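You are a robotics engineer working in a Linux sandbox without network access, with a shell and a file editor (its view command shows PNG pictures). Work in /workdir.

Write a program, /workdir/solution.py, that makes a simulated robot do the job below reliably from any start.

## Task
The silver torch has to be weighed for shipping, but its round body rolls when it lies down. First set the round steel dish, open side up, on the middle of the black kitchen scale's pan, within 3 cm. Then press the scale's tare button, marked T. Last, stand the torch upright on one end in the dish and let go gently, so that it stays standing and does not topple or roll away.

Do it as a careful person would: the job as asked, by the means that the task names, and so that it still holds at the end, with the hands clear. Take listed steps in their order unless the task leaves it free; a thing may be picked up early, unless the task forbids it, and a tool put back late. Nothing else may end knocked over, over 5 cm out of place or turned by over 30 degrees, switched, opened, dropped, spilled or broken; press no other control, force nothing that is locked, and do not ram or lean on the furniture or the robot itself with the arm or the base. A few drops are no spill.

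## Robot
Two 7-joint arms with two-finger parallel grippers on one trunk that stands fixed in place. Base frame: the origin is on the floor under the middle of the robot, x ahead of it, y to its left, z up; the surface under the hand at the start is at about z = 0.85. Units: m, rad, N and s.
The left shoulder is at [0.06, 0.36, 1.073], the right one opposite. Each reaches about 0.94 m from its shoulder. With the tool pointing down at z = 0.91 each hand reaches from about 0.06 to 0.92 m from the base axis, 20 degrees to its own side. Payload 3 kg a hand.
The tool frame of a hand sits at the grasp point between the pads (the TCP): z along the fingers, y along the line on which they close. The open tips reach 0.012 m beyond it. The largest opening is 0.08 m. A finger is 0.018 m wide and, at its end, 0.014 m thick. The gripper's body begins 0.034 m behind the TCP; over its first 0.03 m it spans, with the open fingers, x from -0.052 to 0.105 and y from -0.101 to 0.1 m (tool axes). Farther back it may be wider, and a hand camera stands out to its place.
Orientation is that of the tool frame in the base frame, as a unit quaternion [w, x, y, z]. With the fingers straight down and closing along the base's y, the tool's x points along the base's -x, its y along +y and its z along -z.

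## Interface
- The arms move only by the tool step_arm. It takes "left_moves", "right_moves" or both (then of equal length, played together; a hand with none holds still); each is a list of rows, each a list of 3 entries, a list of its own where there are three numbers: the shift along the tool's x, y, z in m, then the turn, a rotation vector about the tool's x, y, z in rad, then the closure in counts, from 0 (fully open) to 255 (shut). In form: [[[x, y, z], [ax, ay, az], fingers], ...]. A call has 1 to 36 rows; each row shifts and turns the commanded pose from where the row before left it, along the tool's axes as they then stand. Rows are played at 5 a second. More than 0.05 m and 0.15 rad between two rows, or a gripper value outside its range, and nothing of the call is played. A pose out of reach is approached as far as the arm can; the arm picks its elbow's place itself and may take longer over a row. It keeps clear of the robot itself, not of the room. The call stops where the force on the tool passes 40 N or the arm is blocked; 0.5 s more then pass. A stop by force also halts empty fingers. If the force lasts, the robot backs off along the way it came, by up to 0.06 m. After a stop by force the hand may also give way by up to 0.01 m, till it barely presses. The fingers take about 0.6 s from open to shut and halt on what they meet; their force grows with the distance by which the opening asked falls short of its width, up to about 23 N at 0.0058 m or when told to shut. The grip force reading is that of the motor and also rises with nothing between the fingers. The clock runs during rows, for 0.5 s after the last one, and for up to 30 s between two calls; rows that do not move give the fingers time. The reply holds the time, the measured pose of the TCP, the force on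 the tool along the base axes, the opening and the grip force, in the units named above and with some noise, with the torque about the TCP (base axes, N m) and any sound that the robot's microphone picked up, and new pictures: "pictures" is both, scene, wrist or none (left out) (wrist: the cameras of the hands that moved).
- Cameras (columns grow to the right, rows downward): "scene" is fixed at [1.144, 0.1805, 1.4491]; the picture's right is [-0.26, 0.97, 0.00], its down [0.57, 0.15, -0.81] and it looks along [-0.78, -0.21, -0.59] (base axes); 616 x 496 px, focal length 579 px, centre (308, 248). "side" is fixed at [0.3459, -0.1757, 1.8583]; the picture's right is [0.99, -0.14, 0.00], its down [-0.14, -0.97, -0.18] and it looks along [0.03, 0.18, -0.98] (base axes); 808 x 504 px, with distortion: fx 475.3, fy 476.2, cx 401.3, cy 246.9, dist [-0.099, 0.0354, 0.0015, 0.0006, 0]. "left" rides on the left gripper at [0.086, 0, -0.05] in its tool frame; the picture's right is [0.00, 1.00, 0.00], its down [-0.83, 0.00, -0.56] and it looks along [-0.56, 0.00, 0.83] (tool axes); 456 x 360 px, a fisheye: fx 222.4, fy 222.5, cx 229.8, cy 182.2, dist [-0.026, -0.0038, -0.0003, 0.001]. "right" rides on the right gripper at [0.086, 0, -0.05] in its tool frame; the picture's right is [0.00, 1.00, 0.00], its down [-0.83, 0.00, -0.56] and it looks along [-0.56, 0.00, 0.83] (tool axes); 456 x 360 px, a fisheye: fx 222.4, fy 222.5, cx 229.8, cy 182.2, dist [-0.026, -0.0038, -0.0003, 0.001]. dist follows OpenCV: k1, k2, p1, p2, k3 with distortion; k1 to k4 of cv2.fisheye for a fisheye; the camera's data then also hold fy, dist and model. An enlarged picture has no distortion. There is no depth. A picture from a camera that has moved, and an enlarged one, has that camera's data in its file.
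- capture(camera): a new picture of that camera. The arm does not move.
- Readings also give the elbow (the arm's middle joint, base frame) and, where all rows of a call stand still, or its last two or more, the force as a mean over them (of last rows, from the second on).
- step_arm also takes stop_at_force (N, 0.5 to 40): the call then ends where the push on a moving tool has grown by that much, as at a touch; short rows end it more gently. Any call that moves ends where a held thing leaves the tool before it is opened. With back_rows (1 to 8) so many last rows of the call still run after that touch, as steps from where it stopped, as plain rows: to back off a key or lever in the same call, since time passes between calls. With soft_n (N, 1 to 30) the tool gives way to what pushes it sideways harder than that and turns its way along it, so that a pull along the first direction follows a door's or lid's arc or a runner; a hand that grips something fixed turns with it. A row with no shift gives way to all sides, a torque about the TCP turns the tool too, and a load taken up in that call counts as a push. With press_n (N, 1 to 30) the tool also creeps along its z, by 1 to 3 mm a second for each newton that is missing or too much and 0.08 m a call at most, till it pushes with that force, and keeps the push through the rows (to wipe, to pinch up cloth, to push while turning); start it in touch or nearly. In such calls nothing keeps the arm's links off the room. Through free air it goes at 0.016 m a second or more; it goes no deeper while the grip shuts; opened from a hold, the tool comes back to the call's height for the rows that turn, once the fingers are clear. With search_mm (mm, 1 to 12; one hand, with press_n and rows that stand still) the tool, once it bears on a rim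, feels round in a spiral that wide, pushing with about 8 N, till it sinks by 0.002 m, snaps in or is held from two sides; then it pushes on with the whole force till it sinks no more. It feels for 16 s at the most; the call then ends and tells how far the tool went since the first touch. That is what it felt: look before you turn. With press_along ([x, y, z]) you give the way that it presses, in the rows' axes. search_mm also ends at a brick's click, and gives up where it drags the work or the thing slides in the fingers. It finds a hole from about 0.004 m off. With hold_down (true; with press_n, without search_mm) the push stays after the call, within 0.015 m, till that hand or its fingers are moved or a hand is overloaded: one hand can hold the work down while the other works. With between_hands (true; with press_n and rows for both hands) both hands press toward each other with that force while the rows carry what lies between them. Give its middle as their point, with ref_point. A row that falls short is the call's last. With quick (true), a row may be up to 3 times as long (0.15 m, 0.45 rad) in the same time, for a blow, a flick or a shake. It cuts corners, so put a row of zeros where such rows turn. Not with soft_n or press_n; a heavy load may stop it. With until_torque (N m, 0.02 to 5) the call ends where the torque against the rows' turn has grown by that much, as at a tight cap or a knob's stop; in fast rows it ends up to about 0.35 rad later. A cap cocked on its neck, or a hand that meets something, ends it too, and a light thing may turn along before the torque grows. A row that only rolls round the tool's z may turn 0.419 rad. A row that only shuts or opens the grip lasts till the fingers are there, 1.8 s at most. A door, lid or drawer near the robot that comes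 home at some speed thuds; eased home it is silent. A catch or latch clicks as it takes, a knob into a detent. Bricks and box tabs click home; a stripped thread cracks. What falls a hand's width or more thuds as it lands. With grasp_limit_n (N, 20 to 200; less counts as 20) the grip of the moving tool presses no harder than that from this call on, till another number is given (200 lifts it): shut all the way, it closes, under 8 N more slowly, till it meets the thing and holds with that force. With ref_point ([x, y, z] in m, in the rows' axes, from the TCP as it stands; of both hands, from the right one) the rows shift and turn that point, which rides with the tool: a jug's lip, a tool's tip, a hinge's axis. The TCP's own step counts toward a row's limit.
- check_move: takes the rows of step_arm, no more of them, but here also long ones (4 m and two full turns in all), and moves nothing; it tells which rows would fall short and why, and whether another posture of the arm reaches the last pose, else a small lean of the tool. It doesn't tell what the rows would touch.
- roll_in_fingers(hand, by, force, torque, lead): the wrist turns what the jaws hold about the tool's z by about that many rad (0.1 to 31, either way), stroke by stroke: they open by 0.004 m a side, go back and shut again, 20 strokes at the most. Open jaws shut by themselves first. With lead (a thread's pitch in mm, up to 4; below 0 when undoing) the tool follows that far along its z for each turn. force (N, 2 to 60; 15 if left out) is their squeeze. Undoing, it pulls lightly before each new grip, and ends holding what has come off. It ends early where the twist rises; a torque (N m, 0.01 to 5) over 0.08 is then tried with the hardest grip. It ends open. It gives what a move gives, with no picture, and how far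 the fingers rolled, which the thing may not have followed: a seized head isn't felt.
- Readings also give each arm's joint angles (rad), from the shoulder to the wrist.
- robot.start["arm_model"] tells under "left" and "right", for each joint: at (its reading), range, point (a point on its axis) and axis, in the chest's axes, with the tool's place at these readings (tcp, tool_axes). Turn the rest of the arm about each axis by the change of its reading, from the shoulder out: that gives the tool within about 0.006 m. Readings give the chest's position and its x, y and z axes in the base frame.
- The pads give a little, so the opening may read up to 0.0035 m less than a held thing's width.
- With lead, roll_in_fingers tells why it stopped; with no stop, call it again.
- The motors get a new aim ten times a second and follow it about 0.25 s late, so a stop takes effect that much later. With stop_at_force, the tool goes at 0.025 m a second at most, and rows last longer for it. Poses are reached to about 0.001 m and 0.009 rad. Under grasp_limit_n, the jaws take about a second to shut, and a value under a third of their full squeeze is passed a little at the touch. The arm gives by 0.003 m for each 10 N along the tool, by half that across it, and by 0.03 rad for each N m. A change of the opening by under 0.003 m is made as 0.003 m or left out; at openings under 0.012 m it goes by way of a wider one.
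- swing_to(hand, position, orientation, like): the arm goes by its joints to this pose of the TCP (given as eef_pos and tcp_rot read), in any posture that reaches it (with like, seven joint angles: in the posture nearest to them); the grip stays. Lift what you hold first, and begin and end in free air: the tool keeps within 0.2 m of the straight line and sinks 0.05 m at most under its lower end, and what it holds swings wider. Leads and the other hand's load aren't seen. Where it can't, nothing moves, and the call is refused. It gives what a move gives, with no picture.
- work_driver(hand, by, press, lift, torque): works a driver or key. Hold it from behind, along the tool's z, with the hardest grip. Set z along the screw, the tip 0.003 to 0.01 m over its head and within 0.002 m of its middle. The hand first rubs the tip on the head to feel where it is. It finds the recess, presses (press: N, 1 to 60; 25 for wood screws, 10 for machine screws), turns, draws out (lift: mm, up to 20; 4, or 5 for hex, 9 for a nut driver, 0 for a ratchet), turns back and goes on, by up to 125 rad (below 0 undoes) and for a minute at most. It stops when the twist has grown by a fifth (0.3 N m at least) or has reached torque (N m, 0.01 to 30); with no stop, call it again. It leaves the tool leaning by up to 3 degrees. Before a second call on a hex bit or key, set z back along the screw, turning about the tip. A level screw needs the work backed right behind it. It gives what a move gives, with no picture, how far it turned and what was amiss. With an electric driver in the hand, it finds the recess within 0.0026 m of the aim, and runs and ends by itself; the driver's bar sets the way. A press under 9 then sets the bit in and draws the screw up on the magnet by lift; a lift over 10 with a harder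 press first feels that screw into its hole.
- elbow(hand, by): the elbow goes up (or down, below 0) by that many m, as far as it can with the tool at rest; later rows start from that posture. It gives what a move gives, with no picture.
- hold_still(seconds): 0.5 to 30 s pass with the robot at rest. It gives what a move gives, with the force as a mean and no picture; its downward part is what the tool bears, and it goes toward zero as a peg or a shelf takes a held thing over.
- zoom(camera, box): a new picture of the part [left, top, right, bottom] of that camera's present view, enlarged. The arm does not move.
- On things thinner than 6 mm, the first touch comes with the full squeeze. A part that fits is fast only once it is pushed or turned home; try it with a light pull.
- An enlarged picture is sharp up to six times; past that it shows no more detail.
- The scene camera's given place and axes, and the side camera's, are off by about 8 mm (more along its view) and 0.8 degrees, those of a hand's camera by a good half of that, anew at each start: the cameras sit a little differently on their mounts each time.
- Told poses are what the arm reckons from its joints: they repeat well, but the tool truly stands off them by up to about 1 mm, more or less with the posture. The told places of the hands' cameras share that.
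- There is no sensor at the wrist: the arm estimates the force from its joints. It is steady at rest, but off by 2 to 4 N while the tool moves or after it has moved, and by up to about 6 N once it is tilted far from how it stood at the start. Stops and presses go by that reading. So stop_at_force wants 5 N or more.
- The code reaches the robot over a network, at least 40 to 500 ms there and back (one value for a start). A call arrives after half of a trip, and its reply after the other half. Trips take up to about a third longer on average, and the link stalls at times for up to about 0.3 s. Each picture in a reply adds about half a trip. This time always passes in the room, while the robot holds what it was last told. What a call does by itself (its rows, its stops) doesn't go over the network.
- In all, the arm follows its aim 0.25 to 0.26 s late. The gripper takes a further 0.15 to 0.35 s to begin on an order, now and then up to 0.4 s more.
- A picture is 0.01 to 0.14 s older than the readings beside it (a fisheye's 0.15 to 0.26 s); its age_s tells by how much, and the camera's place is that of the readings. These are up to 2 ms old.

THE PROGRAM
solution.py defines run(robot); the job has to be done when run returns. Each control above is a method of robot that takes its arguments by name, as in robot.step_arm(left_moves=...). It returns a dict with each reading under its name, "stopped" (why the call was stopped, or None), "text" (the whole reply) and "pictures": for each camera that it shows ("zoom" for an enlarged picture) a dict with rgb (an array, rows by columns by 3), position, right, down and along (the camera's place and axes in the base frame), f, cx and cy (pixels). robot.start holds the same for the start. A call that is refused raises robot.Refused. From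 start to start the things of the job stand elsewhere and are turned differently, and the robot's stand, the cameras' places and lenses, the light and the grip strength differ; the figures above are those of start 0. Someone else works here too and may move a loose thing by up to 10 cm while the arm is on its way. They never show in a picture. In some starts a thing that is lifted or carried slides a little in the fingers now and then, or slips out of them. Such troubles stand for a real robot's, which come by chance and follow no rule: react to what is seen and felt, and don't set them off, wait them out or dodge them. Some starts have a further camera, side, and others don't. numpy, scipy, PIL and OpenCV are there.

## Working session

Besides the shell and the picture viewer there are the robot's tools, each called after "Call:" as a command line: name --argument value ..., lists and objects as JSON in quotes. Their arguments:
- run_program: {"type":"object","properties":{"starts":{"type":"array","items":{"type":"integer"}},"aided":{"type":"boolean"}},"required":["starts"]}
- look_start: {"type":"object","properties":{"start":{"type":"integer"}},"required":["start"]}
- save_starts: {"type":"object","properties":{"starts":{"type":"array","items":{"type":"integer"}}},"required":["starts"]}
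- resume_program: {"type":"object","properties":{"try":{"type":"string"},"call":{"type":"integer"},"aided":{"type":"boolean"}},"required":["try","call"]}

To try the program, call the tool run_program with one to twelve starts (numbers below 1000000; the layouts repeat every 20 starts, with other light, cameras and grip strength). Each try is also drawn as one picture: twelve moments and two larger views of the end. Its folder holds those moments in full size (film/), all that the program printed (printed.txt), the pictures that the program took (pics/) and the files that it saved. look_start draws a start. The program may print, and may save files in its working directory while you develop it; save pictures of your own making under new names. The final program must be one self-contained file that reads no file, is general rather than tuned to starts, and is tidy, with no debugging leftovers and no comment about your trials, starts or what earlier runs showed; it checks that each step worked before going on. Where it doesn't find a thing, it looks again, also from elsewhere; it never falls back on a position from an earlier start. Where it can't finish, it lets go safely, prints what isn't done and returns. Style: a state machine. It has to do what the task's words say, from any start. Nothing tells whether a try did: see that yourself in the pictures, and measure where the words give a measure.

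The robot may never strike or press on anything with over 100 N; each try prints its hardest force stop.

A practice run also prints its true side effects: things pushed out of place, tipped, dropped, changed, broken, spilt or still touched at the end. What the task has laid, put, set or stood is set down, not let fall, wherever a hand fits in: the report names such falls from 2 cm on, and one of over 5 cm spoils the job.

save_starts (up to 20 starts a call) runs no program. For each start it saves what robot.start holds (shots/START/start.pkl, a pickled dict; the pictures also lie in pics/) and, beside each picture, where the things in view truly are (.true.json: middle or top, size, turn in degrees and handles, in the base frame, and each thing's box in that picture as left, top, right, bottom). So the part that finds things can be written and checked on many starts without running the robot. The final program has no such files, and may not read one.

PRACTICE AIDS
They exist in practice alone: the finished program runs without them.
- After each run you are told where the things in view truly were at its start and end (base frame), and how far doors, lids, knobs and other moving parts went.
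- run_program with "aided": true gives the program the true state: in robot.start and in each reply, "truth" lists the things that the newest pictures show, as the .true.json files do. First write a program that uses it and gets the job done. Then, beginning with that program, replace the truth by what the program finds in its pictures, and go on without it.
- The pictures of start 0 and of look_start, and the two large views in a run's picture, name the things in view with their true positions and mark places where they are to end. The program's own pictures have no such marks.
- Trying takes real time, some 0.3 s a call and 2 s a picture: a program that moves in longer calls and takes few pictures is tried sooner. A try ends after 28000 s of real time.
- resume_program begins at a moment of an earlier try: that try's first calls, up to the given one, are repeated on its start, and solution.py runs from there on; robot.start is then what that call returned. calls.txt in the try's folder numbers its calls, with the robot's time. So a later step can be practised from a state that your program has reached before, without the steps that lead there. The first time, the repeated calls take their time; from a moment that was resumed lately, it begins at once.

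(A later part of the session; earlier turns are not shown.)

Call:
run_program --starts '[4401,4906,5108]'

```text
start 4401: the program ran to its end; ended at 269 s after 218 calls; force stops 4, the hardest at 48 N; side effects: none; picture: runs/029_start4401/film.png
truly, at the start (base frame, m): steel parts dish middle [0.408, 0.068, 0.871], turned 135.0 degrees; kitchen scale pan top [0.678, 0.181, 0.868], turned -87.0 degrees; kitchen scale tare button middle [0.577, 0.12, 0.869], slid to -0.0 (shut 0.0, open 0.002); torch middle [0.411, -0.248, 0.872], turned -174.0 degrees; parts dish top [0.408, 0.068, 0.864], turned 135.0 degrees; lid middle [0.59, -0.41, 1.06], turned -70.0 degrees; ink pad middle [0.64, -0.09, 0.858], turned -94.0 degrees; index card middle [0.58, -0.27, 0.851], turned -85.0 degrees; pencil middle [0.823, -0.067, 0.927], turned -90.0 degrees; water bottle middle [0.59, -0.41, 0.956], turned -70.0 degrees; pencil middle [0.837, -0.067, 0.927], turned -90.0 degrees; rubber stamp middle [0.58, 0.01, 0.889], turned -82.0 degrees; pen pot middle [0.83, -0.05, 0.899], turned -90.0 degrees; pen middle [0.64, 0.32, 0.855], turned -10.0 degrees; kitchen scale middle [0.66, 0.18, 0.859], turned -87.0 degrees; leaflet tray middle [0.85, -0.3, 0.882], turned -92.0 degrees
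truly, at the end (base frame, m): steel parts dish middle [0.708, 0.172, 0.889], turned 166.0 degrees; kitchen scale pan top [0.71, 0.168, 0.868], turned -99.0 degrees; kitchen scale tare button middle [0.598, 0.131, 0.869], slid to -0.0 (shut 0.0, open 0.002); torch middle [0.708, 0.173, 0.964], turned -139.0 degrees; parts dish top [0.708, 0.172, 0.882], turned 166.0 degrees; lid middle [0.59, -0.41, 1.06], turned -70.0 degrees; water bottle middle [0.59, -0.41, 0.956], turned -70.0 degrees; index card middle [0.58, -0.27, 0.851], turned -85.0 degrees; pen middle [0.64, 0.32, 0.855], turned -10.0 degrees; ink pad middle [0.64, -0.09, 0.858], turned -94.0 degrees; rubber stamp middle [0.58, 0.01, 0.889], turned -82.0 degrees; kitchen scale middle [0.692, 0.171, 0.859], turned -99.0 degrees
truly, parts that move: kitchen scale tare button slides from 0 (shut) to 2 (open) mm: -0 at the start, -0 to 1.5 on the way, -0 at the end; grey laptop shift key slides from 0 (shut) to 2 (open) mm: -0 at the start, -0 to -0 on the way, -0 at the end; grey laptop enter key slides from 0 (shut) to 2 (open) mm: -0 at the start, -0 to -0 on the way, -0 at the end; right cupboard left door turns from 0 (shut) to 100 (open) degrees: 0 at the start, 0 to 0 on the way, 0 at the end; grey laptop backslash key slides from 0 (shut) to 2 (open) mm: -0 at the start, -0 to -0 on the way, -0 at the end; grey laptop backspace key slides from 0 (shut) to 2 (open) mm: -0 at the start, -0 to -0 on the way, -0 at the end; grey laptop pgdn key slides from 0 (shut) to 2 (open) mm: -0 at the start, -0 to -0 on the way, -0 at the end; grey laptop pgup key slides from 0 (shut) to 2 (open) mm: -0 at the start, -0 to -0 on the way, -0 at the end
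Injected 0.0294
Setback in carry: the torch is no longer seen to lie well in the fingers
Setback in recover: stopped in row 7 (right hand): the force on the tool passed its limit at 48 N (the readings are from after the stop); the commanded pose is now the measured one
Setback in recover: stopped in row 3 (right hand): the force on the tool passed its limit at 46 N (the readings are from after the stop); the commanded pose is now the measured one
Setback in recover: stopped in row 3 (right hand): the force on the tool passed its limit at 46 N (the readings are from after the stop); the commanded pose is now the measured one
Setback in recover: stopped in row 3 (right hand): the force on the tool passed its limit at 47 N (the readings are from after the stop); the commanded pose is now the measured one
Setback in carry: the load has slipped out of the fingers
Done: the dish is on the pan, the scale is tared and the torch stands in the dish.

start 4906: the program ran to its end; ended at 305 s after 211 calls; force stops 18, the hardest at 64 N; side effects: none; picture: runs/029_start4906/film.png
truly, at the start (base frame, m): steel parts dish middle [0.434, 0.144, 0.871], turned -105.0 degrees; kitchen scale pan top [0.728, 0.131, 0.868], turned -87.0 degrees; kitchen scale tare button middle [0.627, 0.07, 0.869], slid to -0.0 (shut 0.0, open 0.002); torch middle [0.48, -0.302, 0.872], turned 135.0 degrees; parts dish top [0.434, 0.144, 0.864], turned -105.0 degrees; lid middle [0.64, -0.46, 1.06], turned -70.0 degrees; ink pad middle [0.69, -0.14, 0.858], turned -94.0 degrees; rubber stamp middle [0.63, -0.04, 0.889], turned -82.0 degrees; index card middle [0.63, -0.32, 0.851], turned -85.0 degrees; water bottle middle [0.64, -0.46, 0.956], turned -70.0 degrees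; pen middle [0.69, 0.27, 0.855], turned -10.0 degrees; kitchen scale middle [0.71, 0.13, 0.859], turned -87.0 degrees; demo flyer middle [0.485, 0.52, 0.85], its own corners [[0.401, 0.423, 0.85], [0.548, 0.408, 0.85], [0.57, 0.617, 0.85], [0.423, 0.632, 0.85]], 100% lying open; pencil middle [0.873, -0.117, 0.927], turned -90.0 degrees; grey laptop right key middle [0.725, 0.423, 0.873], slid to -0.0 (shut 0.0, open 0.002); pencil middle [0.887, -0.117, 0.927], turned -90.0 degrees
truly, at the end (base frame, m): steel parts dish middle [0.737, 0.124, 0.889], turned -80.0 degrees; kitchen scale pan top [0.728, 0.131, 0.868], turned -87.0 degrees; kitchen scale tare button middle [0.627, 0.07, 0.869], slid to -0.0 (shut 0.0, open 0.002); torch middle [0.734, 0.118, 0.964], turned 22.0 degrees; parts dish top [0.737, 0.124, 0.882], turned -80.0 degrees; water bottle middle [0.64, -0.46, 0.956], turned -70.0 degrees; index card middle [0.63, -0.32, 0.851], turned -85.0 degrees; pen middle [0.69, 0.27, 0.855], turned -10.0 degrees; demo flyer middle [0.485, 0.52, 0.85], its own corners [[0.401, 0.423, 0.85], [0.548, 0.408, 0.85], [0.57, 0.617, 0.85], [0.423, 0.632, 0.85]], 100% lying open; rubber stamp middle [0.63, -0.04, 0.889], turned -82.0 degrees; ink pad middle [0.69, -0.14, 0.858], turned -94.0 degrees
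truly, parts that move: kitchen scale tare button slides from 0 (shut) to 2 (open) mm: -0 at the start, -0 to 1.4 on the way, -0 at the end; grey laptop right key slides from 0 (shut) to 2 (open) mm: -0 at the start, -0 to -0 on the way, -0 at the end; grey laptop shift key slides from 0 (shut) to 2 (open) mm: -0 at the start, -0 to -0 on the way, -0 at the end; grey laptop enter key slides from 0 (shut) to 2 (open) mm: -0 at the start, -0 to -0 on the way, -0 at the end; grey laptop backslash key slides from 0 (shut) to 2 (open) mm: -0 at the start, -0 to -0 on the way, -0 at the end; grey laptop backspace key slides from 0 (shut) to 2 (open) mm: -0 at the start, -0 to -0 on the way, -0 at the end; grey laptop end key slides from 0 (shut) to 2 (open) mm: -0 at the start, -0 to -0 on the way, -0 at the end; grey laptop pgdn key slides from 0 (shut) to 2 (open) mm: -0 at the start, -0 to -0 on the way, -0 at the end
one
Setback in recover: stopped in row 3 (right hand): the force on the tool passed its limit at 63 N (the readings are from after the stop); the commanded pose is now the measured one
Setback in recover: stopped in row 3 (right hand): the force on the tool passed its limit at 58 N (the readings are from after the stop); the commanded pose is now the measured one
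Setback in recover: stopped in row 3 (right hand): the force on the tool passed its limit at 56 N (the readings are from after the stop); the commanded pose is now the measured one
Setback in recover: stopped in row 3 (right hand): the force on the tool passed its limit at 52 N (the readings are from after the stop); the commanded pose is now the measured one
Setback in recover: stopped in row 3 (right hand): the force on the tool passed its limit at 55 N (the readings are from after the stop); the commanded pose is now the measured one
Setback in recover: stopped in row 3 (right hand): the force on the tool passed its limit at 60 N (the readings are from after the stop); the commanded pose is now the measured one
Setback in recover: stopped in row 3 (right hand): the force on the tool passed its limit at 52 N (the readings are from after the stop); the commanded pose is now the measured one
Setback in recover: stopped in row 3 (right hand): the force on the tool passed its limit at 52 N (the readings are from after the stop); the commanded pose is now the measured one
Setback in recover: stopped in row 3 (right hand): the force on the tool passed its limit at 54 N (the readings are from after the stop); the commanded pose is now the measured one
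Setback in recover: stopped in row 3 (right hand): the force on the tool passed its limit at 59 N (the readings are from after the stop); the commanded pose is now the measured one
Setback in recover: stopped in row 3 (right hand): the force on the tool passed its limit at 54 N (the readings are from after the stop); the commanded pose is now the measured one
Setback in recover: stopped in row 3 (right hand): the force on the tool passed its limit at 64 N (the readings are from after the stop); the commanded pose is now the measured one
Setback in recover: stopped in row 4 (right hand): the force on the tool passed its limit at 45 N (the readings are from after the stop); the commanded pose is now the measured one
Setback in recover: the load has slipped out of the fingers
Done: the dish is on the pan, the scale is tared and the torch stands in the dish.

start 5108: the program ran to its end; ended at 228 s after 185 calls; force stops 13, the hardest at 69 N; side effects: none; picture: runs/029_start5108/film.png
truly, at the start (base frame, m): steel parts dish middle [0.485, 0.277, 0.871], turned 96.0 degrees; kitchen scale pan top [0.728, 0.131, 0.868], turned -87.0 degrees; kitchen scale tare button middle [0.627, 0.07, 0.869], slid to -0.0 (shut 0.0, open 0.002); torch middle [0.464, 0.007, 0.872], turned -160.0 degrees; parts dish top [0.485, 0.277, 0.864], turned 96.0 degrees; rubber stamp middle [0.63, -0.04, 0.889], turned -82.0 degrees; ink pad middle [0.69, -0.14, 0.858], turned -94.0 degrees; pencil middle [0.873, -0.117, 0.927], turned -90.0 degrees; kitchen scale middle [0.71, 0.13, 0.859], turned -87.0 degrees; pencil middle [0.887, -0.117, 0.927], turned -90.0 degrees; demo flyer middle [0.485, 0.52, 0.85], its own corners [[0.401, 0.423, 0.85],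 [0.548, 0.408, 0.85], [0.57, 0.617, 0.85], [0.423, 0.632, 0.85]], 100% lying open; pen middle [0.69, 0.27, 0.855], turned -10.0 degrees; pen pot middle [0.88, -0.1, 0.899], turned -90.0 degrees; grey laptop right key middle [0.725, 0.423, 0.873], slid to -0.0 (shut 0.0, open 0.002); grey laptop down key middle [0.725, 0.441, 0.873], slid to -0.0 (shut 0.0, open 0.002); grey laptop up key middle [0.724, 0.459, 0.873], slid to -0.0 (shut 0.0, open 0.002)
truly, at the end (base frame, m): steel parts dish middle [0.727, 0.132, 0.889], turned 74.0 degrees; kitchen scale pan top [0.728, 0.131, 0.868], turned -87.0 degrees; kitchen scale tare button middle [0.627, 0.07, 0.869], slid to -0.0 (shut 0.0, open 0.002); torch middle [0.719, 0.126, 0.964], turned -8.0 degrees; parts dish top [0.727, 0.132, 0.882], turned 74.0 degrees; lid middle [0.64, -0.46, 1.06], turned -70.0 degrees; water bottle middle [0.64, -0.46, 0.956], turned -70.0 degrees; index card middle [0.63, -0.32, 0.851], turned -85.0 degrees; pen middle [0.69, 0.27, 0.855], turned -10.0 degrees; rubber stamp middle [0.63, -0.04, 0.889], turned -82.0 degrees; demo flyer middle [0.485, 0.52, 0.85], its own corners [[0.401, 0.423, 0.85], [0.548, 0.408, 0.85], [0.57, 0.617, 0.85], [0.423, 0.632, 0.85]], 100% lying open; ink pad middle [0.69, -0.14, 0.858], turned -94.0 degrees
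truly, parts that move: kitchen scale tare button slides from 0 (shut) to 2 (open) mm: -0 at the start, -0 to 1.5 on the way, -0 at the end; grey laptop right key slides from 0 (shut) to 2 (open) mm: -0 at the start, -0 to -0 on the way, -0 at the end; grey laptop down key slides from 0 (shut) to 2 (open) mm: -0 at the start, -0 to -0 on the way, -0 at the end; grey laptop up key slides from 0 (shut) to 2 (open) mm: -0 at the start, -0 to -0 on the way, -0 at the end; grey laptop end key slides from 0 (shut) to 2 (open) mm: -0 at the start, -0 to -0 on the way, -0 at the end; grey laptop pgdn key slides from 0 (shut) to 2 (open) mm: -0 at the start, -0 to -0 on the way, -0 at the end; grey laptop left key slides from 0 (shut) to 2 (open) mm: -0 at the start, -0 to -0 on the way, -0 at the end; right cupboard left door turns from 0 (shut) to 100 (open) degrees: 0 at the start, 0 to 0 on the way, 0 at the end
97
Setback in carry: the torch is no longer seen to lie well in the fingers
Setback in recover: stopped in row 10 (left hand): the force on the tool passed its limit at 40 N (the readings are from after the stop); the commanded pose is now the measured one
Setback in recover: stopped in row 3 (left hand): the force on the tool passed its limit at 40 N (the readings are from after the stop); the commanded pose is now the measured one
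Setback in recover: stopped in row 3 (left hand): the force on the tool passed its limit at 54 N (the readings are from after the stop); the commanded pose is now the measured one
Setback in recover: stopped in row 3 (left hand): the force on the tool passed its limit at 47 N (the readings are from after the stop); the commanded pose is now the measured one
Setback in recover: stopped in row 3 (left hand): the force on the tool passed its limit at 57 N (the readings are from after the stop); the commanded pose is now the measured one
Setback in recover: stopped in row 3 (left hand): the force on the tool passed its limit at 43 N (the readings are from after the stop); the commanded pose is now the measured one
Setback in recover: stopped in row 3 (left hand): the force on the tool passed its limit at 45 N (the readings are from after the stop); the commanded pose is now the measured one
Setback in recover: stopped in row 3 (left hand): the force on the tool passed its limit at 46 N (the readings are from after the stop); the commanded pose is now the measured one
Setback in recover: stopped in row 3 (left hand): the force on the tool passed its limit at 50 N (the readings are from after the stop); the commanded pose is now the measured one
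Setback in recover: stopped in row 3 (left hand): the force on the tool passed its limit at 49 N (the readings are from after the stop); the commanded pose is now the measured one
Setback in recover: stopped in row 3 (left hand): the force on the tool passed its limit at 45 N (the readings are from after the stop); the commanded pose is now the measured one
Setback in recover: stopped in row 3 (left hand): the force on the tool passed its limit at 44 N (the readings are from after the stop); the commanded pose is now the measured one
Setback in recover: stopped in row 3 (left hand): the force on the tool passed its limit at 69 N (the readings are from after the stop); the commanded pose is now the measured one
Done: the dish is on the pan, the scale is tared and the torch stands in the dish.
```

```bash
cd /workdir/dev; wc -l src/*.py; cat src/d_hand.py
```

```text
  323 src/a_base.py
  299 src/b_vision.py
   71 src/c_arm.py
  132 src/d_hand.py
  157 src/e_plan.py
  160 src/f_sight.py
  260 src/g_job.py
 1402 total


class Hand:
    """One arm with its gripper: its latest readings and its moves."""
    MOST_ROWS, TOLERANCE = 36, (0.012, 0.08)
    PARKING = (0.35, 0.5, 1.2)

    def __init__(self, robot, side):
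        self.robot, self.side = robot, side
        self.model = ArmModel(robot.start, side)
        self.closure = 0
        self.trail = []                   # the poses passed since the fingers last moved
        self.mount = (0, np.eye(4))       # match and correction of the camera's mount
        self._note(robot.start)

    def _note(self, reply):
        w, x, y, z = reply[f"{self.side}_tcp_rot"]
        attitude = Rotation.from_quat((x, y, z, w))
        self.pose = pose(reply[f"{self.side}_eef_pos"], attitude.as_rotvec())
        self.joints = np.array(reply[f"{self.side}_joint angles"])
        self.width = reply[f"{self.side}_width"]
        return reply

    def _rows(self, path):
        """The controller's rows that lead along a path, as arguments for the robot."""
        steps = inverse(np.array(path[:-1])) @ path[1:]
        rows = [[place_of(step).tolist(), rotvec(step).tolist(), self.closure] for step in steps]
        return {f"{self.side}_moves": rows}

    def _follow(self, goals, stride, **options):
        path = divided(self.pose, goals, stride, 0.14)
        self.trail += path
        for first in range(0, len(path) - 1, self.MOST_ROWS):
            part = path[first:first + self.MOST_ROWS + 1]
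            reply = self._note(self.robot.step_arm(**self._rows(part), **options))
            if "left the tool" in (reply["stopped"] or ""):
                raise Slip("the load has slipped out of the fingers")
            if reply["stopped"] or not near_to(part[-1], self.pose, *self.TOLERANCE):
                break
        return reply

    def can_reach(self, *goals):
        """Ask the controller whether the arm could go through the poses from where it is."""
        path = divided(self.pose, goals, 0.15, 0.6)[:self.MOST_ROWS + 1]
        return "fall short" not in self.robot.check_move(**self._rows(path))["text"]

    def _check_arrival(self, goal, reply):
        if reply["stopped"]:
            raise Trouble(reply["stopped"])
        if not near_to(goal, self.pose, *self.TOLERANCE):
            raise Trouble(f"the {self.side} hand fell short of its goal")

    def move(self, *goals, stride=0.04):
        """Go through the poses in straight lines."""
        self._check_arrival(goals[-1], self._follow(goals, stride))

    def ease_to(self, goal):
        """Go slowly down among the things; a touch just short of the goal counts as arrival."""
        reply = self._follow([goal @ CLOSE, goal], 0.005, stop_at_force=8)
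        if reply["stopped"] and near_to(goal, self.pose, 0.005, 0.05):
            self.move(self.pose @ shift(z=-0.001))
        else:
            self._check_arrival(goal, reply)

    def swing(self, goal, joints):
        """Go to a high pose by the joints, to arrive in a chosen posture; if refused, straight."""
        x, y, z, w = Rotation.from_rotvec(rotvec(goal)).as_quat().tolist()
        try:
            reply = self._note(self.robot.swing_to(hand=self.side, position=place_of(goal).tolist(),
                                                   orientation=[w, x, y, z], like=joints.tolist()))
        except self.robot.Refused:
            reply = self._follow([goal], 0.04)
        self._check_arrival(goal, reply)

    def touch_down(self, depth, stride, force=5):
        """Sink slowly till the hand or its load meets something; returns the robot's reply."""
        reply = self._follow([shift(z=-depth) @ self.pose], stride, stop_at_force=force)
        if "as much as was asked" not in (reply["stopped"] or ""):
            raise Trouble(reply["stopped"] or "nothing was felt where a touch was due")
        return reply

    def grip(self, opening):
        """Set the opening between the fingers; 0 squeezes what lies between them."""
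        closure = int(round(255 * (1 - opening / 0.08)))
        if closure != self.closure:
            self.closure, self.trail = closure, []
            self._note(self.robot.step_arm(**self._rows([self.pose, self.pose])))

    def put_back(self, has_room):
        """Carry the load back the way that it came, to a pose that has room, and lower it there."""
        taken = self.trail[0]
        way = [taken]
        for step in self.trail:
            if has_room(step) and abs(lean(step) - lean(taken)) < 0.05:
                way.clear()
            way.append(step)
            if near_to(step, self.pose, 0.03, 0.15):
                break
        low = at_height(way[0], taken[2, 3] + 0.02)
        self.move(*[step for step in way[::-1] if step[2, 3] > low[2, 3]], low, stride=0.03)
        self.touch_down(0.08, 0.0015)

    def posture(self, goal):
        """Joint angles for a pose, like those that the arm had at first."""
        return self.model.approach(self.model.zero[None], goal[None], 20)[0][0]

    def withdraw(self):
        """Back out of whatever lies between the fingers, and rise above the things."""
        if self.pose[2, 3] < CRUISE - 0.1:
            self._follow([self.pose @ HOVER], 0.03)
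        if self.pose[2, 3] < CRUISE - 0.01:
            self._follow([at_height(self.pose, CRUISE + 0.06)], 0.04)

    def go_to(self, goal):
        """Take the empty hand to a high pose, and open it."""
        self.withdraw()
        if np.abs(self.posture(goal) - self.joints).max() > 0.15:
            self.swing(goal, self.posture(goal))
        self.grip(0.08)

    def station(self, x, y, z):
        """A pose on the hand's own side of the robot."""
        return shift(x, y * self.model.sign, z) @ DOWN

    def parked_balls(self):
        """The room that the other hand has to leave to this arm in its parking place."""
        balls = self.model.balls(self.posture(self.station(*self.PARKING))[None], 0.08)[0]
        base = [(*balls[0, :2], balls[0, 2] - depth, 0.125) for depth in (0, 0.08, 0.16)]
        return np.vstack([base, balls[[1, 3, 5, 9, 10, 22, 27]] + (0, 0, 0, 0.03)])

    def balls(self):
        return self.model.balls(self.joints[None], self.width)[0]
```

```bash
cd /workdir/dev; cat src/g_job.py; cat /tmp/inj3.py; ls /workdir/runs | tail -20
```

```text
# ---------------------------------------------------------------------------- the job

class Job:
    """The state machine. Each state is a method that returns the next state."""
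    LOOKOUTS = ((0.40, 0.25, 1.17), (0.36, 0.18, 1.2), (0.36, 0.38, 1.16), (0.52, 0.17, 1.19),
                (0.64, 0.30, 1.2))
    MOST_ROUNDS, MOST_SETBACKS, HIGHEST_COST = 40, 20, 1000

    def __init__(self, robot):
        self.robot = robot
        self.hands = [Hand(robot, side) for side in ("left", "right")]
        self.sight = Sight(robot, self.hands)
        self.places = self.sight.places
        self.hand = self.hands[0]         # the hand at work
        self.task = self.plan = None
        self.blocked = False              # whether the last reach for a thing met something
        self.settled = set()              # the things that a hand has set down at their goals
        self.presses = self.clicks = 0    # of the tare button, since the dish was set down
        self.tared = False
        self.setbacks = 0                 # in the present step
        self.rounds = self.landings = 0

    def run(self):
        state = self.survey
        while state:
            print("--", state.__name__) #DEV
            try:
                state = state()
            except (Trouble, self.robot.Refused) as trouble:
                print(f"Setback in {state.__name__}: {trouble}")
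                self.setbacks += not isinstance(trouble, Slip)
                state = self.recover if self.setbacks < self.MOST_SETBACKS else self.give_up

    # ------------------------------------------------------------------------ what is done

    def pan(self):
        return self.places[Scale] @ shift(z=Scale.TOP)

    def dish_done(self):
        return (Dish in self.settled and lean(self.places[Dish]) < 0.15
                and distance(self.places[Dish], self.pan()) < (0.027 if self.tared else 0.018))

    def torch_done(self):
        play = Dish.FLOOR_RADIUS - Torch.HEAD
        return (Torch in self.settled and lean(self.places[Torch]) < Torch.UPRIGHT
                and distance(self.places[Torch], self.places[Dish]) < play)

    def torch_in_the_way(self):
        """Whether the torch rests in the dish or on the scale."""
        torch = self.places[Torch]
        foot = place_of(at_height(torch, TABLE))
        return (distance(torch, self.places[Dish]) < Dish.RIM
                or Scale.gap(self.places[Scale], foot[None])[0] < 0)

    def holding(self):
        if self.task is None or self.task.goal is None or self.hand.closure < 255:
            return False
        least, most = self.task.thing.HELD_WIDTH
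        return least < self.hand.width < most

    def check_grip(self):
        """See that the thing is still held, and how; returns its pose."""
        thing = self.task.thing
        if not self.holding():
            raise Slip(f"the {thing.NAME} has slipped out of the fingers")
        if self.task.held:
            grip = self.sight.grip_on(self.task.held, self.hand, self.plan.grip)
            self.plan = self.plan._replace(grip=grip)
        self.places[thing] = self.hand.pose @ inverse(self.plan.grip)
        return self.places[thing]

    def open_fingers(self):
        """Let the thing go, and note where that was."""
        self.sight.anchors[self.task.thing] = self.hand.pose @ inverse(self.plan.grip)
        self.hand.grip(self.task.opening)

    def torch_task(self, spot=None):
        """The next move of the torch: to stand it on a spot, or else to get it into the open."""
        torch, obstacles = self.places[Torch], Obstacles(self.sight.room, self.places, Torch)
        aside = obstacles.open_spot(torch)
        if lean(torch) < Torch.UPRIGHT:
            return standing_task(torch, aside if spot is None else spot)
        gaps = obstacles.gaps(placed(torch @ UPENDING_GRIP, ArmModel.hand_balls(WIDE)))
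        print("gap", gaps.min().round(4), place_of(aside).round(2)) #DEV
        if spot is None or self.blocked or gaps.min() < -0.005:
            return freeing_task(torch, aside)
        return upending_task(torch, spot)

    # ------------------------------------------------------------------------ states

    def survey(self):
        """Look over the table with both hands; after a failure, from somewhere else.

        Then a fainter match of the torch will do, too: it is checked from close by before the grip.
        """
        lookout = self.LOOKOUTS[self.setbacks % len(self.LOOKOUTS)]
        for hand in sorted(self.hands, key=lambda each: each is not self.hand):
            hand.go_to(hand.station(*lookout))
        views = self.sight.overview()
        self.sight.find(Scale, views)
        self.sight.find(Dish, views)
        self.sight.find(Torch, views, leeway=0.02 * min(self.setbacks, 4))
        if self.presses and not self.tared:
            self.tared = self.sight.display_shows_zero(views) or self.clicks > 1
        return self.choose

    def choose(self):
        """Pick the first step that is not done yet."""
        dish = self.places[Dish]
        if self.dish_done() and self.tared and self.torch_done():
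            return self.finish
        self.rounds += 1
        if self.rounds >= self.MOST_ROUNDS:
            return self.give_up
        if self.dish_done() and self.tared:
            self.task = self.torch_task(pose(place_of(dish)) @ shift(z=Dish.FLOOR))
        elif self.torch_in_the_way():
            self.task = self.torch_task()
        elif self.dish_done():
            self.task = button_task(self.places[Scale])
        else:
            self.task = dish_task(dish, self.pan())
        return self.approach

    def approach(self):
        """Plan the step for both hands, and bring the better one high over the thing."""
        thing, plans = self.task.thing, []
        for hand, other in (self.hands, self.hands[::-1]):
            obstacles = Obstacles(self.sight.room, self.places, thing, other.parked_balls())
            plans.append((best_plan(hand, self.task, obstacles, self.setbacks), other))
        self.plan, other = min(plans, key=lambda entry: entry[0].cost)
        print("plan", [round(p.cost, 1) for p, _ in plans], self.plan.joints.round(1), place_of(self.plan.grip).round(3), #DEV
              [(*place_of(w).round(2).tolist(), round(np.degrees(heading(w[:3, 0] + w[:3, 2])))) for w in self.plan.way[-3:]]) #DEV
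        if self.plan.cost > self.HIGHEST_COST:
            raise Trouble(f"neither hand has a clear way to the {thing.NAME}")
        self.hand = hand = self.plan.hand
        other.go_to(other.station(*Hand.PARKING))
        hand.withdraw()
        route = tool_route(self.task, self.plan.grip, self.plan.way)
        hand.swing(route[0], self.plan.joints)
        if not hand.can_reach(*route[1:]):
            raise Trouble(f"the planned way with the {thing.NAME} is out of reach")
        return self.close_in

    def close_in(self):
        """Come down in two stages, and see that the thing rests where the plan has it."""
        thing, hand = self.task.thing, self.hand
        stages = [(HOVER, 0.08, 0.12)] + 3 * [(CLOSE, self.task.opening, 0.04)]
        for stage, opening, radius in stages:
            before = self.places[thing]
            hand.grip(opening)
            hand.move(before @ self.plan.grip @ stage)
            self.sight.track(thing, hand, radius)
            if not near_to(self.task.start, self.places[thing], 0.02, 0.2):
                print(f"The {thing.NAME} is not where it was seen before.")
                self.setbacks += stage is CLOSE
                return self.choose
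            if stage is CLOSE and distance(before, self.places[thing]) < 0.007:
                break
        return self.press if thing is Scale else self.take

    def take(self):
        thing, hand = self.task.thing, self.hand
        self.blocked = True
        hand.ease_to(self.places[thing] @ self.plan.grip)
        self.blocked, self.landings = False, 0
        self.settled.discard(thing)
        if thing is Dish:
            self.tared, self.presses, self.clicks = False, 0, 0
        hand.grip(0)
        if not self.holding():
            raise Trouble(f"the fingers missed the {thing.NAME}")
        return self.carry

    def carry(self):
        """Lift the thing and bring it, the right way up, over its goal.

        The grip is checked after each short leg, as a load that hangs down would sweep the table.
        """
        for step in divided(self.places[self.task.thing], self.plan.way, self.task.leg, 0.8)[1:]:
            self.hand.move(step @ self.plan.grip, stride=0.03)
            self.check_grip()
        return self.align

    def align(self):
        """Hold the thing upright over its goal, making up for any sliding in the fingers."""
        for _ in range(3):
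            above = self.plan.way[-1]
            self.hand.move(above @ self.plan.grip, stride=0.02)
            error = inverse(above) @ self.check_grip()
            if np.linalg.norm(place_of(error)) < 0.005 and lean(error) < 0.04:
                break
        return self.set_down

    def set_down(self):
        """Lower the thing till it is felt, and seen, to stand on what is to bear it."""
        goal = self.task.goal
        self.hand.touch_down(self.plan.way[-1][2, 3] - goal[2, 3] + 0.014, 0.0015)
        place = self.check_grip()
        print("touch", round(place[2, 3] - goal[2, 3], 4), round(lean(place) - lean(goal), 3)) #DEV
        if abs(place[2, 3] - goal[2, 3]) < 0.01 and abs(lean(place) - lean(goal)) < 0.08:
            return self.release
        self.landings += 1
        if self.landings > 2:
            raise Trouble(f"the {self.task.thing.NAME} does not come to stand")
        self.hand.move(shift(z=0.03) @ self.hand.pose, stride=0.01)
        return self.align

    def release(self):
        self.open_fingers()
        self.settled.add(self.task.thing)
        self.setbacks = 0
        return self.survey

    def press(self):
        """Press the tare button with shut fingers.

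        The next survey reads the display; if it cannot be read, the click of a second press counts.
        """
        hand = self.hand
        hand.ease_to(shift(z=0.01) @ self.places[Scale] @ self.plan.grip)
        reply = hand.touch_down(0.02, 0.001, force=7)
        print("press", round(hand.pose[2, 3], 4), "click" in reply["text"]) #DEV
        self.presses, self.setbacks = self.presses + 1, 0
        self.clicks += "click" in reply["text"]
        return self.survey

    def recover(self):
        """Put down what is still held, free the fingers and look again."""
        self.let_go()
        return self.survey

    def let_go(self):
        hand = self.hand
        if self.holding() and hand.trail:
            obstacles = Obstacles(self.sight.room, self.places, self.task.thing)
            load = inverse(self.plan.grip)
            hand.put_back(lambda tool: obstacles.margins(place_of(tool @ load)[None]).min() > 0.11)
        if self.task and self.task.goal is not None and hand.closure == 255:
            self.open_fingers()

    def finish(self):
        print("Done: the dish is on the pan, the scale is tared and the torch stands in the dish.")

    def give_up(self):
        try:
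            self.let_go()
            self.hand.withdraw()
        except (Trouble, self.robot.Refused) as trouble:
            print(f"The hand could not be brought clear: {trouble}")
        steps = (("dish on the pan", self.dish_done()), ("tare", self.tared),
                 ("torch standing in the dish", self.torch_done()))
        missing = [name for name, done in steps if not done]
        print("Not done:", ", ".join(missing) or "the last check that all still stands")


def run(robot):
    Job(robot).run()

# ---- development only: once upended, the torch is taken anew by its very tip, unknown to the job
_cg = Job.check_grip
_fake = {'n': 0}
def check_grip(self):
    hand = self.hand
    if self.task.held is HeldTorch and _fake['n'] == 0 and lean(hand.pose @ inverse(self.plan.grip)) < 0.1:
        _fake['n'] = 1
        here, trail = hand.pose, list(hand.trail)
        hand.move(shift(z=-0.065) @ here, stride=0.02)
        hand.touch_down(0.04, 0.0015)
        hand.grip(0.045)
        hand.move(shift(z=0.06) @ hand.pose @ turn(y=TILT), stride=0.02)
        hand.grip(0)
        hand.move(shift(z=0.02) @ hand.pose, here, stride=0.02)
        hand.trail = trail
        print("Injected", hand.width)
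    return _cg(self)
TILT = -0.5
Job.check_grip = check_grip
026_start3809
026_start3910
026_start4012
026_start4115
026_start4217
027_start4300
027_start4401
027_start4502
027_start4603
027_start4704
027_start4805
027_start4906
027_start5007
027_start5108
027_start5211
028_start4704
028_start5007
029_start4401
029_start4906
029_start5108
```

```bash
cd /workdir; for r in runs/029_*; do echo == $r; cat $r/printed.txt | head -70; ls $r; done; cat /tmp/rd.py /tmp/p.py
```

```text
== runs/029_start4401
Injected 0.0294
Setback in carry: the torch is no longer seen to lie well in the fingers
Setback in recover: stopped in row 7 (right hand): the force on the tool passed its limit at 48 N (the readings are from after the stop); the commanded pose is now the measured one
Setback in recover: stopped in row 3 (right hand): the force on the tool passed its limit at 46 N (the readings are from after the stop); the commanded pose is now the measured one
Setback in recover: stopped in row 3 (right hand): the force on the tool passed its limit at 46 N (the readings are from after the stop); the commanded pose is now the measured one
Setback in recover: stopped in row 3 (right hand): the force on the tool passed its limit at 47 N (the readings are from after the stop); the commanded pose is now the measured one
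Setback in carry: the load has slipped out of the fingers
Done: the dish is on the pan, the scale is tared and the torch stands in the dish.
calls.txt
detail.txt
film
film.png
log.pkl
pics
printed.txt
solution.py
== runs/029_start4906
Injected 0.0293
Setback in carry: the torch is no longer seen to lie well in the fingers
Setback in recover: stopped in row 9 (right hand): the force on the tool passed its limit at 43 N (the readings are from after the stop); the commanded pose is now the measured one
Setback in recover: stopped in row 5 (right hand): the force on the tool passed its limit at 42 N (the readings are from after the stop); the commanded pose is now the measured one
Setback in recover: stopped in row 3 (right hand): the force on the tool passed its limit at 43 N (the readings are from after the stop); the commanded pose is now the measured one
Setback in recover: stopped in row 3 (right hand): the force on the tool passed its limit at 56 N (the readings are from after the stop); the commanded pose is now the measured one
Setback in recover: stopped in row 3 (right hand): the force on the tool passed its limit at 55 N (the readings are from after the stop); the commanded pose is now the measured one
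Setback in recover: stopped in row 3 (right hand): the force on the tool passed its limit at 63 N (the readings are from after the stop); the commanded pose is now the measured one
Setback in recover: stopped in row 3 (right hand): the force on the tool passed its limit at 58 N (the readings are from after the stop); the commanded pose is now the measured one
Setback in recover: stopped in row 3 (right hand): the force on the tool passed its limit at 56 N (the readings are from after the stop); the commanded pose is now the measured one
Setback in recover: stopped in row 3 (right hand): the force on the tool passed its limit at 52 N (the readings are from after the stop); the commanded pose is now the measured one
Setback in recover: stopped in row 3 (right hand): the force on the tool passed its limit at 55 N (the readings are from after the stop); the commanded pose is now the measured one
Setback in recover: stopped in row 3 (right hand): the force on the tool passed its limit at 60 N (the readings are from after the stop); the commanded pose is now the measured one
Setback in recover: stopped in row 3 (right hand): the force on the tool passed its limit at 52 N (the readings are from after the stop); the commanded pose is now the measured one
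Setback in recover: stopped in row 3 (right hand): the force on the tool passed its limit at 52 N (the readings are from after the stop); the commanded pose is now the measured one
Setback in recover: stopped in row 3 (right hand): the force on the tool passed its limit at 54 N (the readings are from after the stop); the commanded pose is now the measured one
Setback in recover: stopped in row 3 (right hand): the force on the tool passed its limit at 59 N (the readings are from after the stop); the commanded pose is now the measured one
Setback in recover: stopped in row 3 (right hand): the force on the tool passed its limit at 54 N (the readings are from after the stop); the commanded pose is now the measured one
Setback in recover: stopped in row 3 (right hand): the force on the tool passed its limit at 64 N (the readings are from after the stop); the commanded pose is now the measured one
Setback in recover: stopped in row 4 (right hand): the force on the tool passed its limit at 45 N (the readings are from after the stop); the commanded pose is now the measured one
Setback in recover: the load has slipped out of the fingers
Done: the dish is on the pan, the scale is tared and the torch stands in the dish.
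calls.txt
detail.txt
film
film.png
log.pkl
pics
printed.txt
solution.py
== runs/029_start5108
Injected 0.0297
Setback in carry: the torch is no longer seen to lie well in the fingers
Setback in recover: stopped in row 10 (left hand): the force on the tool passed its limit at 40 N (the readings are from after the stop); the commanded pose is now the measured one
Setback in recover: stopped in row 3 (left hand): the force on the tool passed its limit at 40 N (the readings are from after the stop); the commanded pose is now the measured one
Setback in recover: stopped in row 3 (left hand): the force on the tool passed its limit at 54 N (the readings are from after the stop); the commanded pose is now the measured one
Setback in recover: stopped in row 3 (left hand): the force on the tool passed its limit at 47 N (the readings are from after the stop); the commanded pose is now the measured one
Setback in recover: stopped in row 3 (left hand): the force on the tool passed its limit at 57 N (the readings are from after the stop); the commanded pose is now the measured one
Setback in recover: stopped in row 3 (left hand): the force on the tool passed its limit at 43 N (the readings are from after the stop); the commanded pose is now the measured one
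Setback in recover: stopped in row 3 (left hand): the force on the tool passed its limit at 45 N (the readings are from after the stop); the commanded pose is now the measured one
Setback in recover: stopped in row 3 (left hand): the force on the tool passed its limit at 46 N (the readings are from after the stop); the commanded pose is now the measured one
Setback in recover: stopped in row 3 (left hand): the force on the tool passed its limit at 50 N (the readings are from after the stop); the commanded pose is now the measured one
Setback in recover: stopped in row 3 (left hand): the force on the tool passed its limit at 49 N (the readings are from after the stop); the commanded pose is now the measured one
Setback in recover: stopped in row 3 (left hand): the force on the tool passed its limit at 45 N (the readings are from after the stop); the commanded pose is now the measured one
Setback in recover: stopped in row 3 (left hand): the force on the tool passed its limit at 44 N (the readings are from after the stop); the commanded pose is now the measured one
Setback in recover: stopped in row 3 (left hand): the force on the tool passed its limit at 69 N (the readings are from after the stop); the commanded pose is now the measured one
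Done: the dish is on the pan, the scale is tared and the torch stands in the dish.
calls.txt
detail.txt
film
film.png
log.pkl
pics
printed.txt
solution.py
import sys; sys.path.insert(0,'/workdir/dev')
from off import *
import glob
r=glob.glob('/workdir/runs/'+sys.argv[1])[0]; log=load_log(r)
for i in [int(x) for x in sys.argv[2].split(',')]:
    n,kw,d,b,T=log[i]
    side=kw.get('hand') or ('left' if 'left_moves' in kw else 'right')
    k={a:(len(v) if a.endswith('moves') else np.round(v,2).tolist() if isinstance(v,list) else v) for a,v in kw.items()}
    print(i,n,k,d.get('refused'),(d.get('stopped') or '')[:40],*[(x,d.get(side+'_'+x)) for x in('eef_pos','ft_force','width','joint angles')])
import sys; sys.path.insert(0,'/workdir/dev')
from off import *
r=glob=None
import glob
r=glob.glob('/workdir/runs/'+sys.argv[1])[0]; want=[int(x) for x in sys.argv[2].split(',')]
log=load_log(r); ims=[]
for i,k,v,T in cal_views(r):
    if i in want:
        side=log[i][1].get('camera',k); H=tool_of(log,i,side)
        t=T.get('torch'); 
        if t: print(i,k,side,'torch',np.round(t['centre'],3),t['yaw'],t['tilt'],'in hand',apply(inverse(H),np.array([t['centre']]))[0], 'tool',place_of(H), 'zaxis',H[:3,2])
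        im=cv2.resize(v.rgb[:,:,::-1],(456,360) if k!='zoom' else (360,360)).copy(); 
        if k=='zoom': im=np.pad(im,((0,0),(48,48),(0,0)))
        cv2.putText(im,str(i),(2,14),0,0.5,(0,255,255)); ims.append(im)
cv2.imwrite('/tmp/x.png',mont(ims,int(sys.argv[3]) if len(sys.argv)>3 else 3))
```

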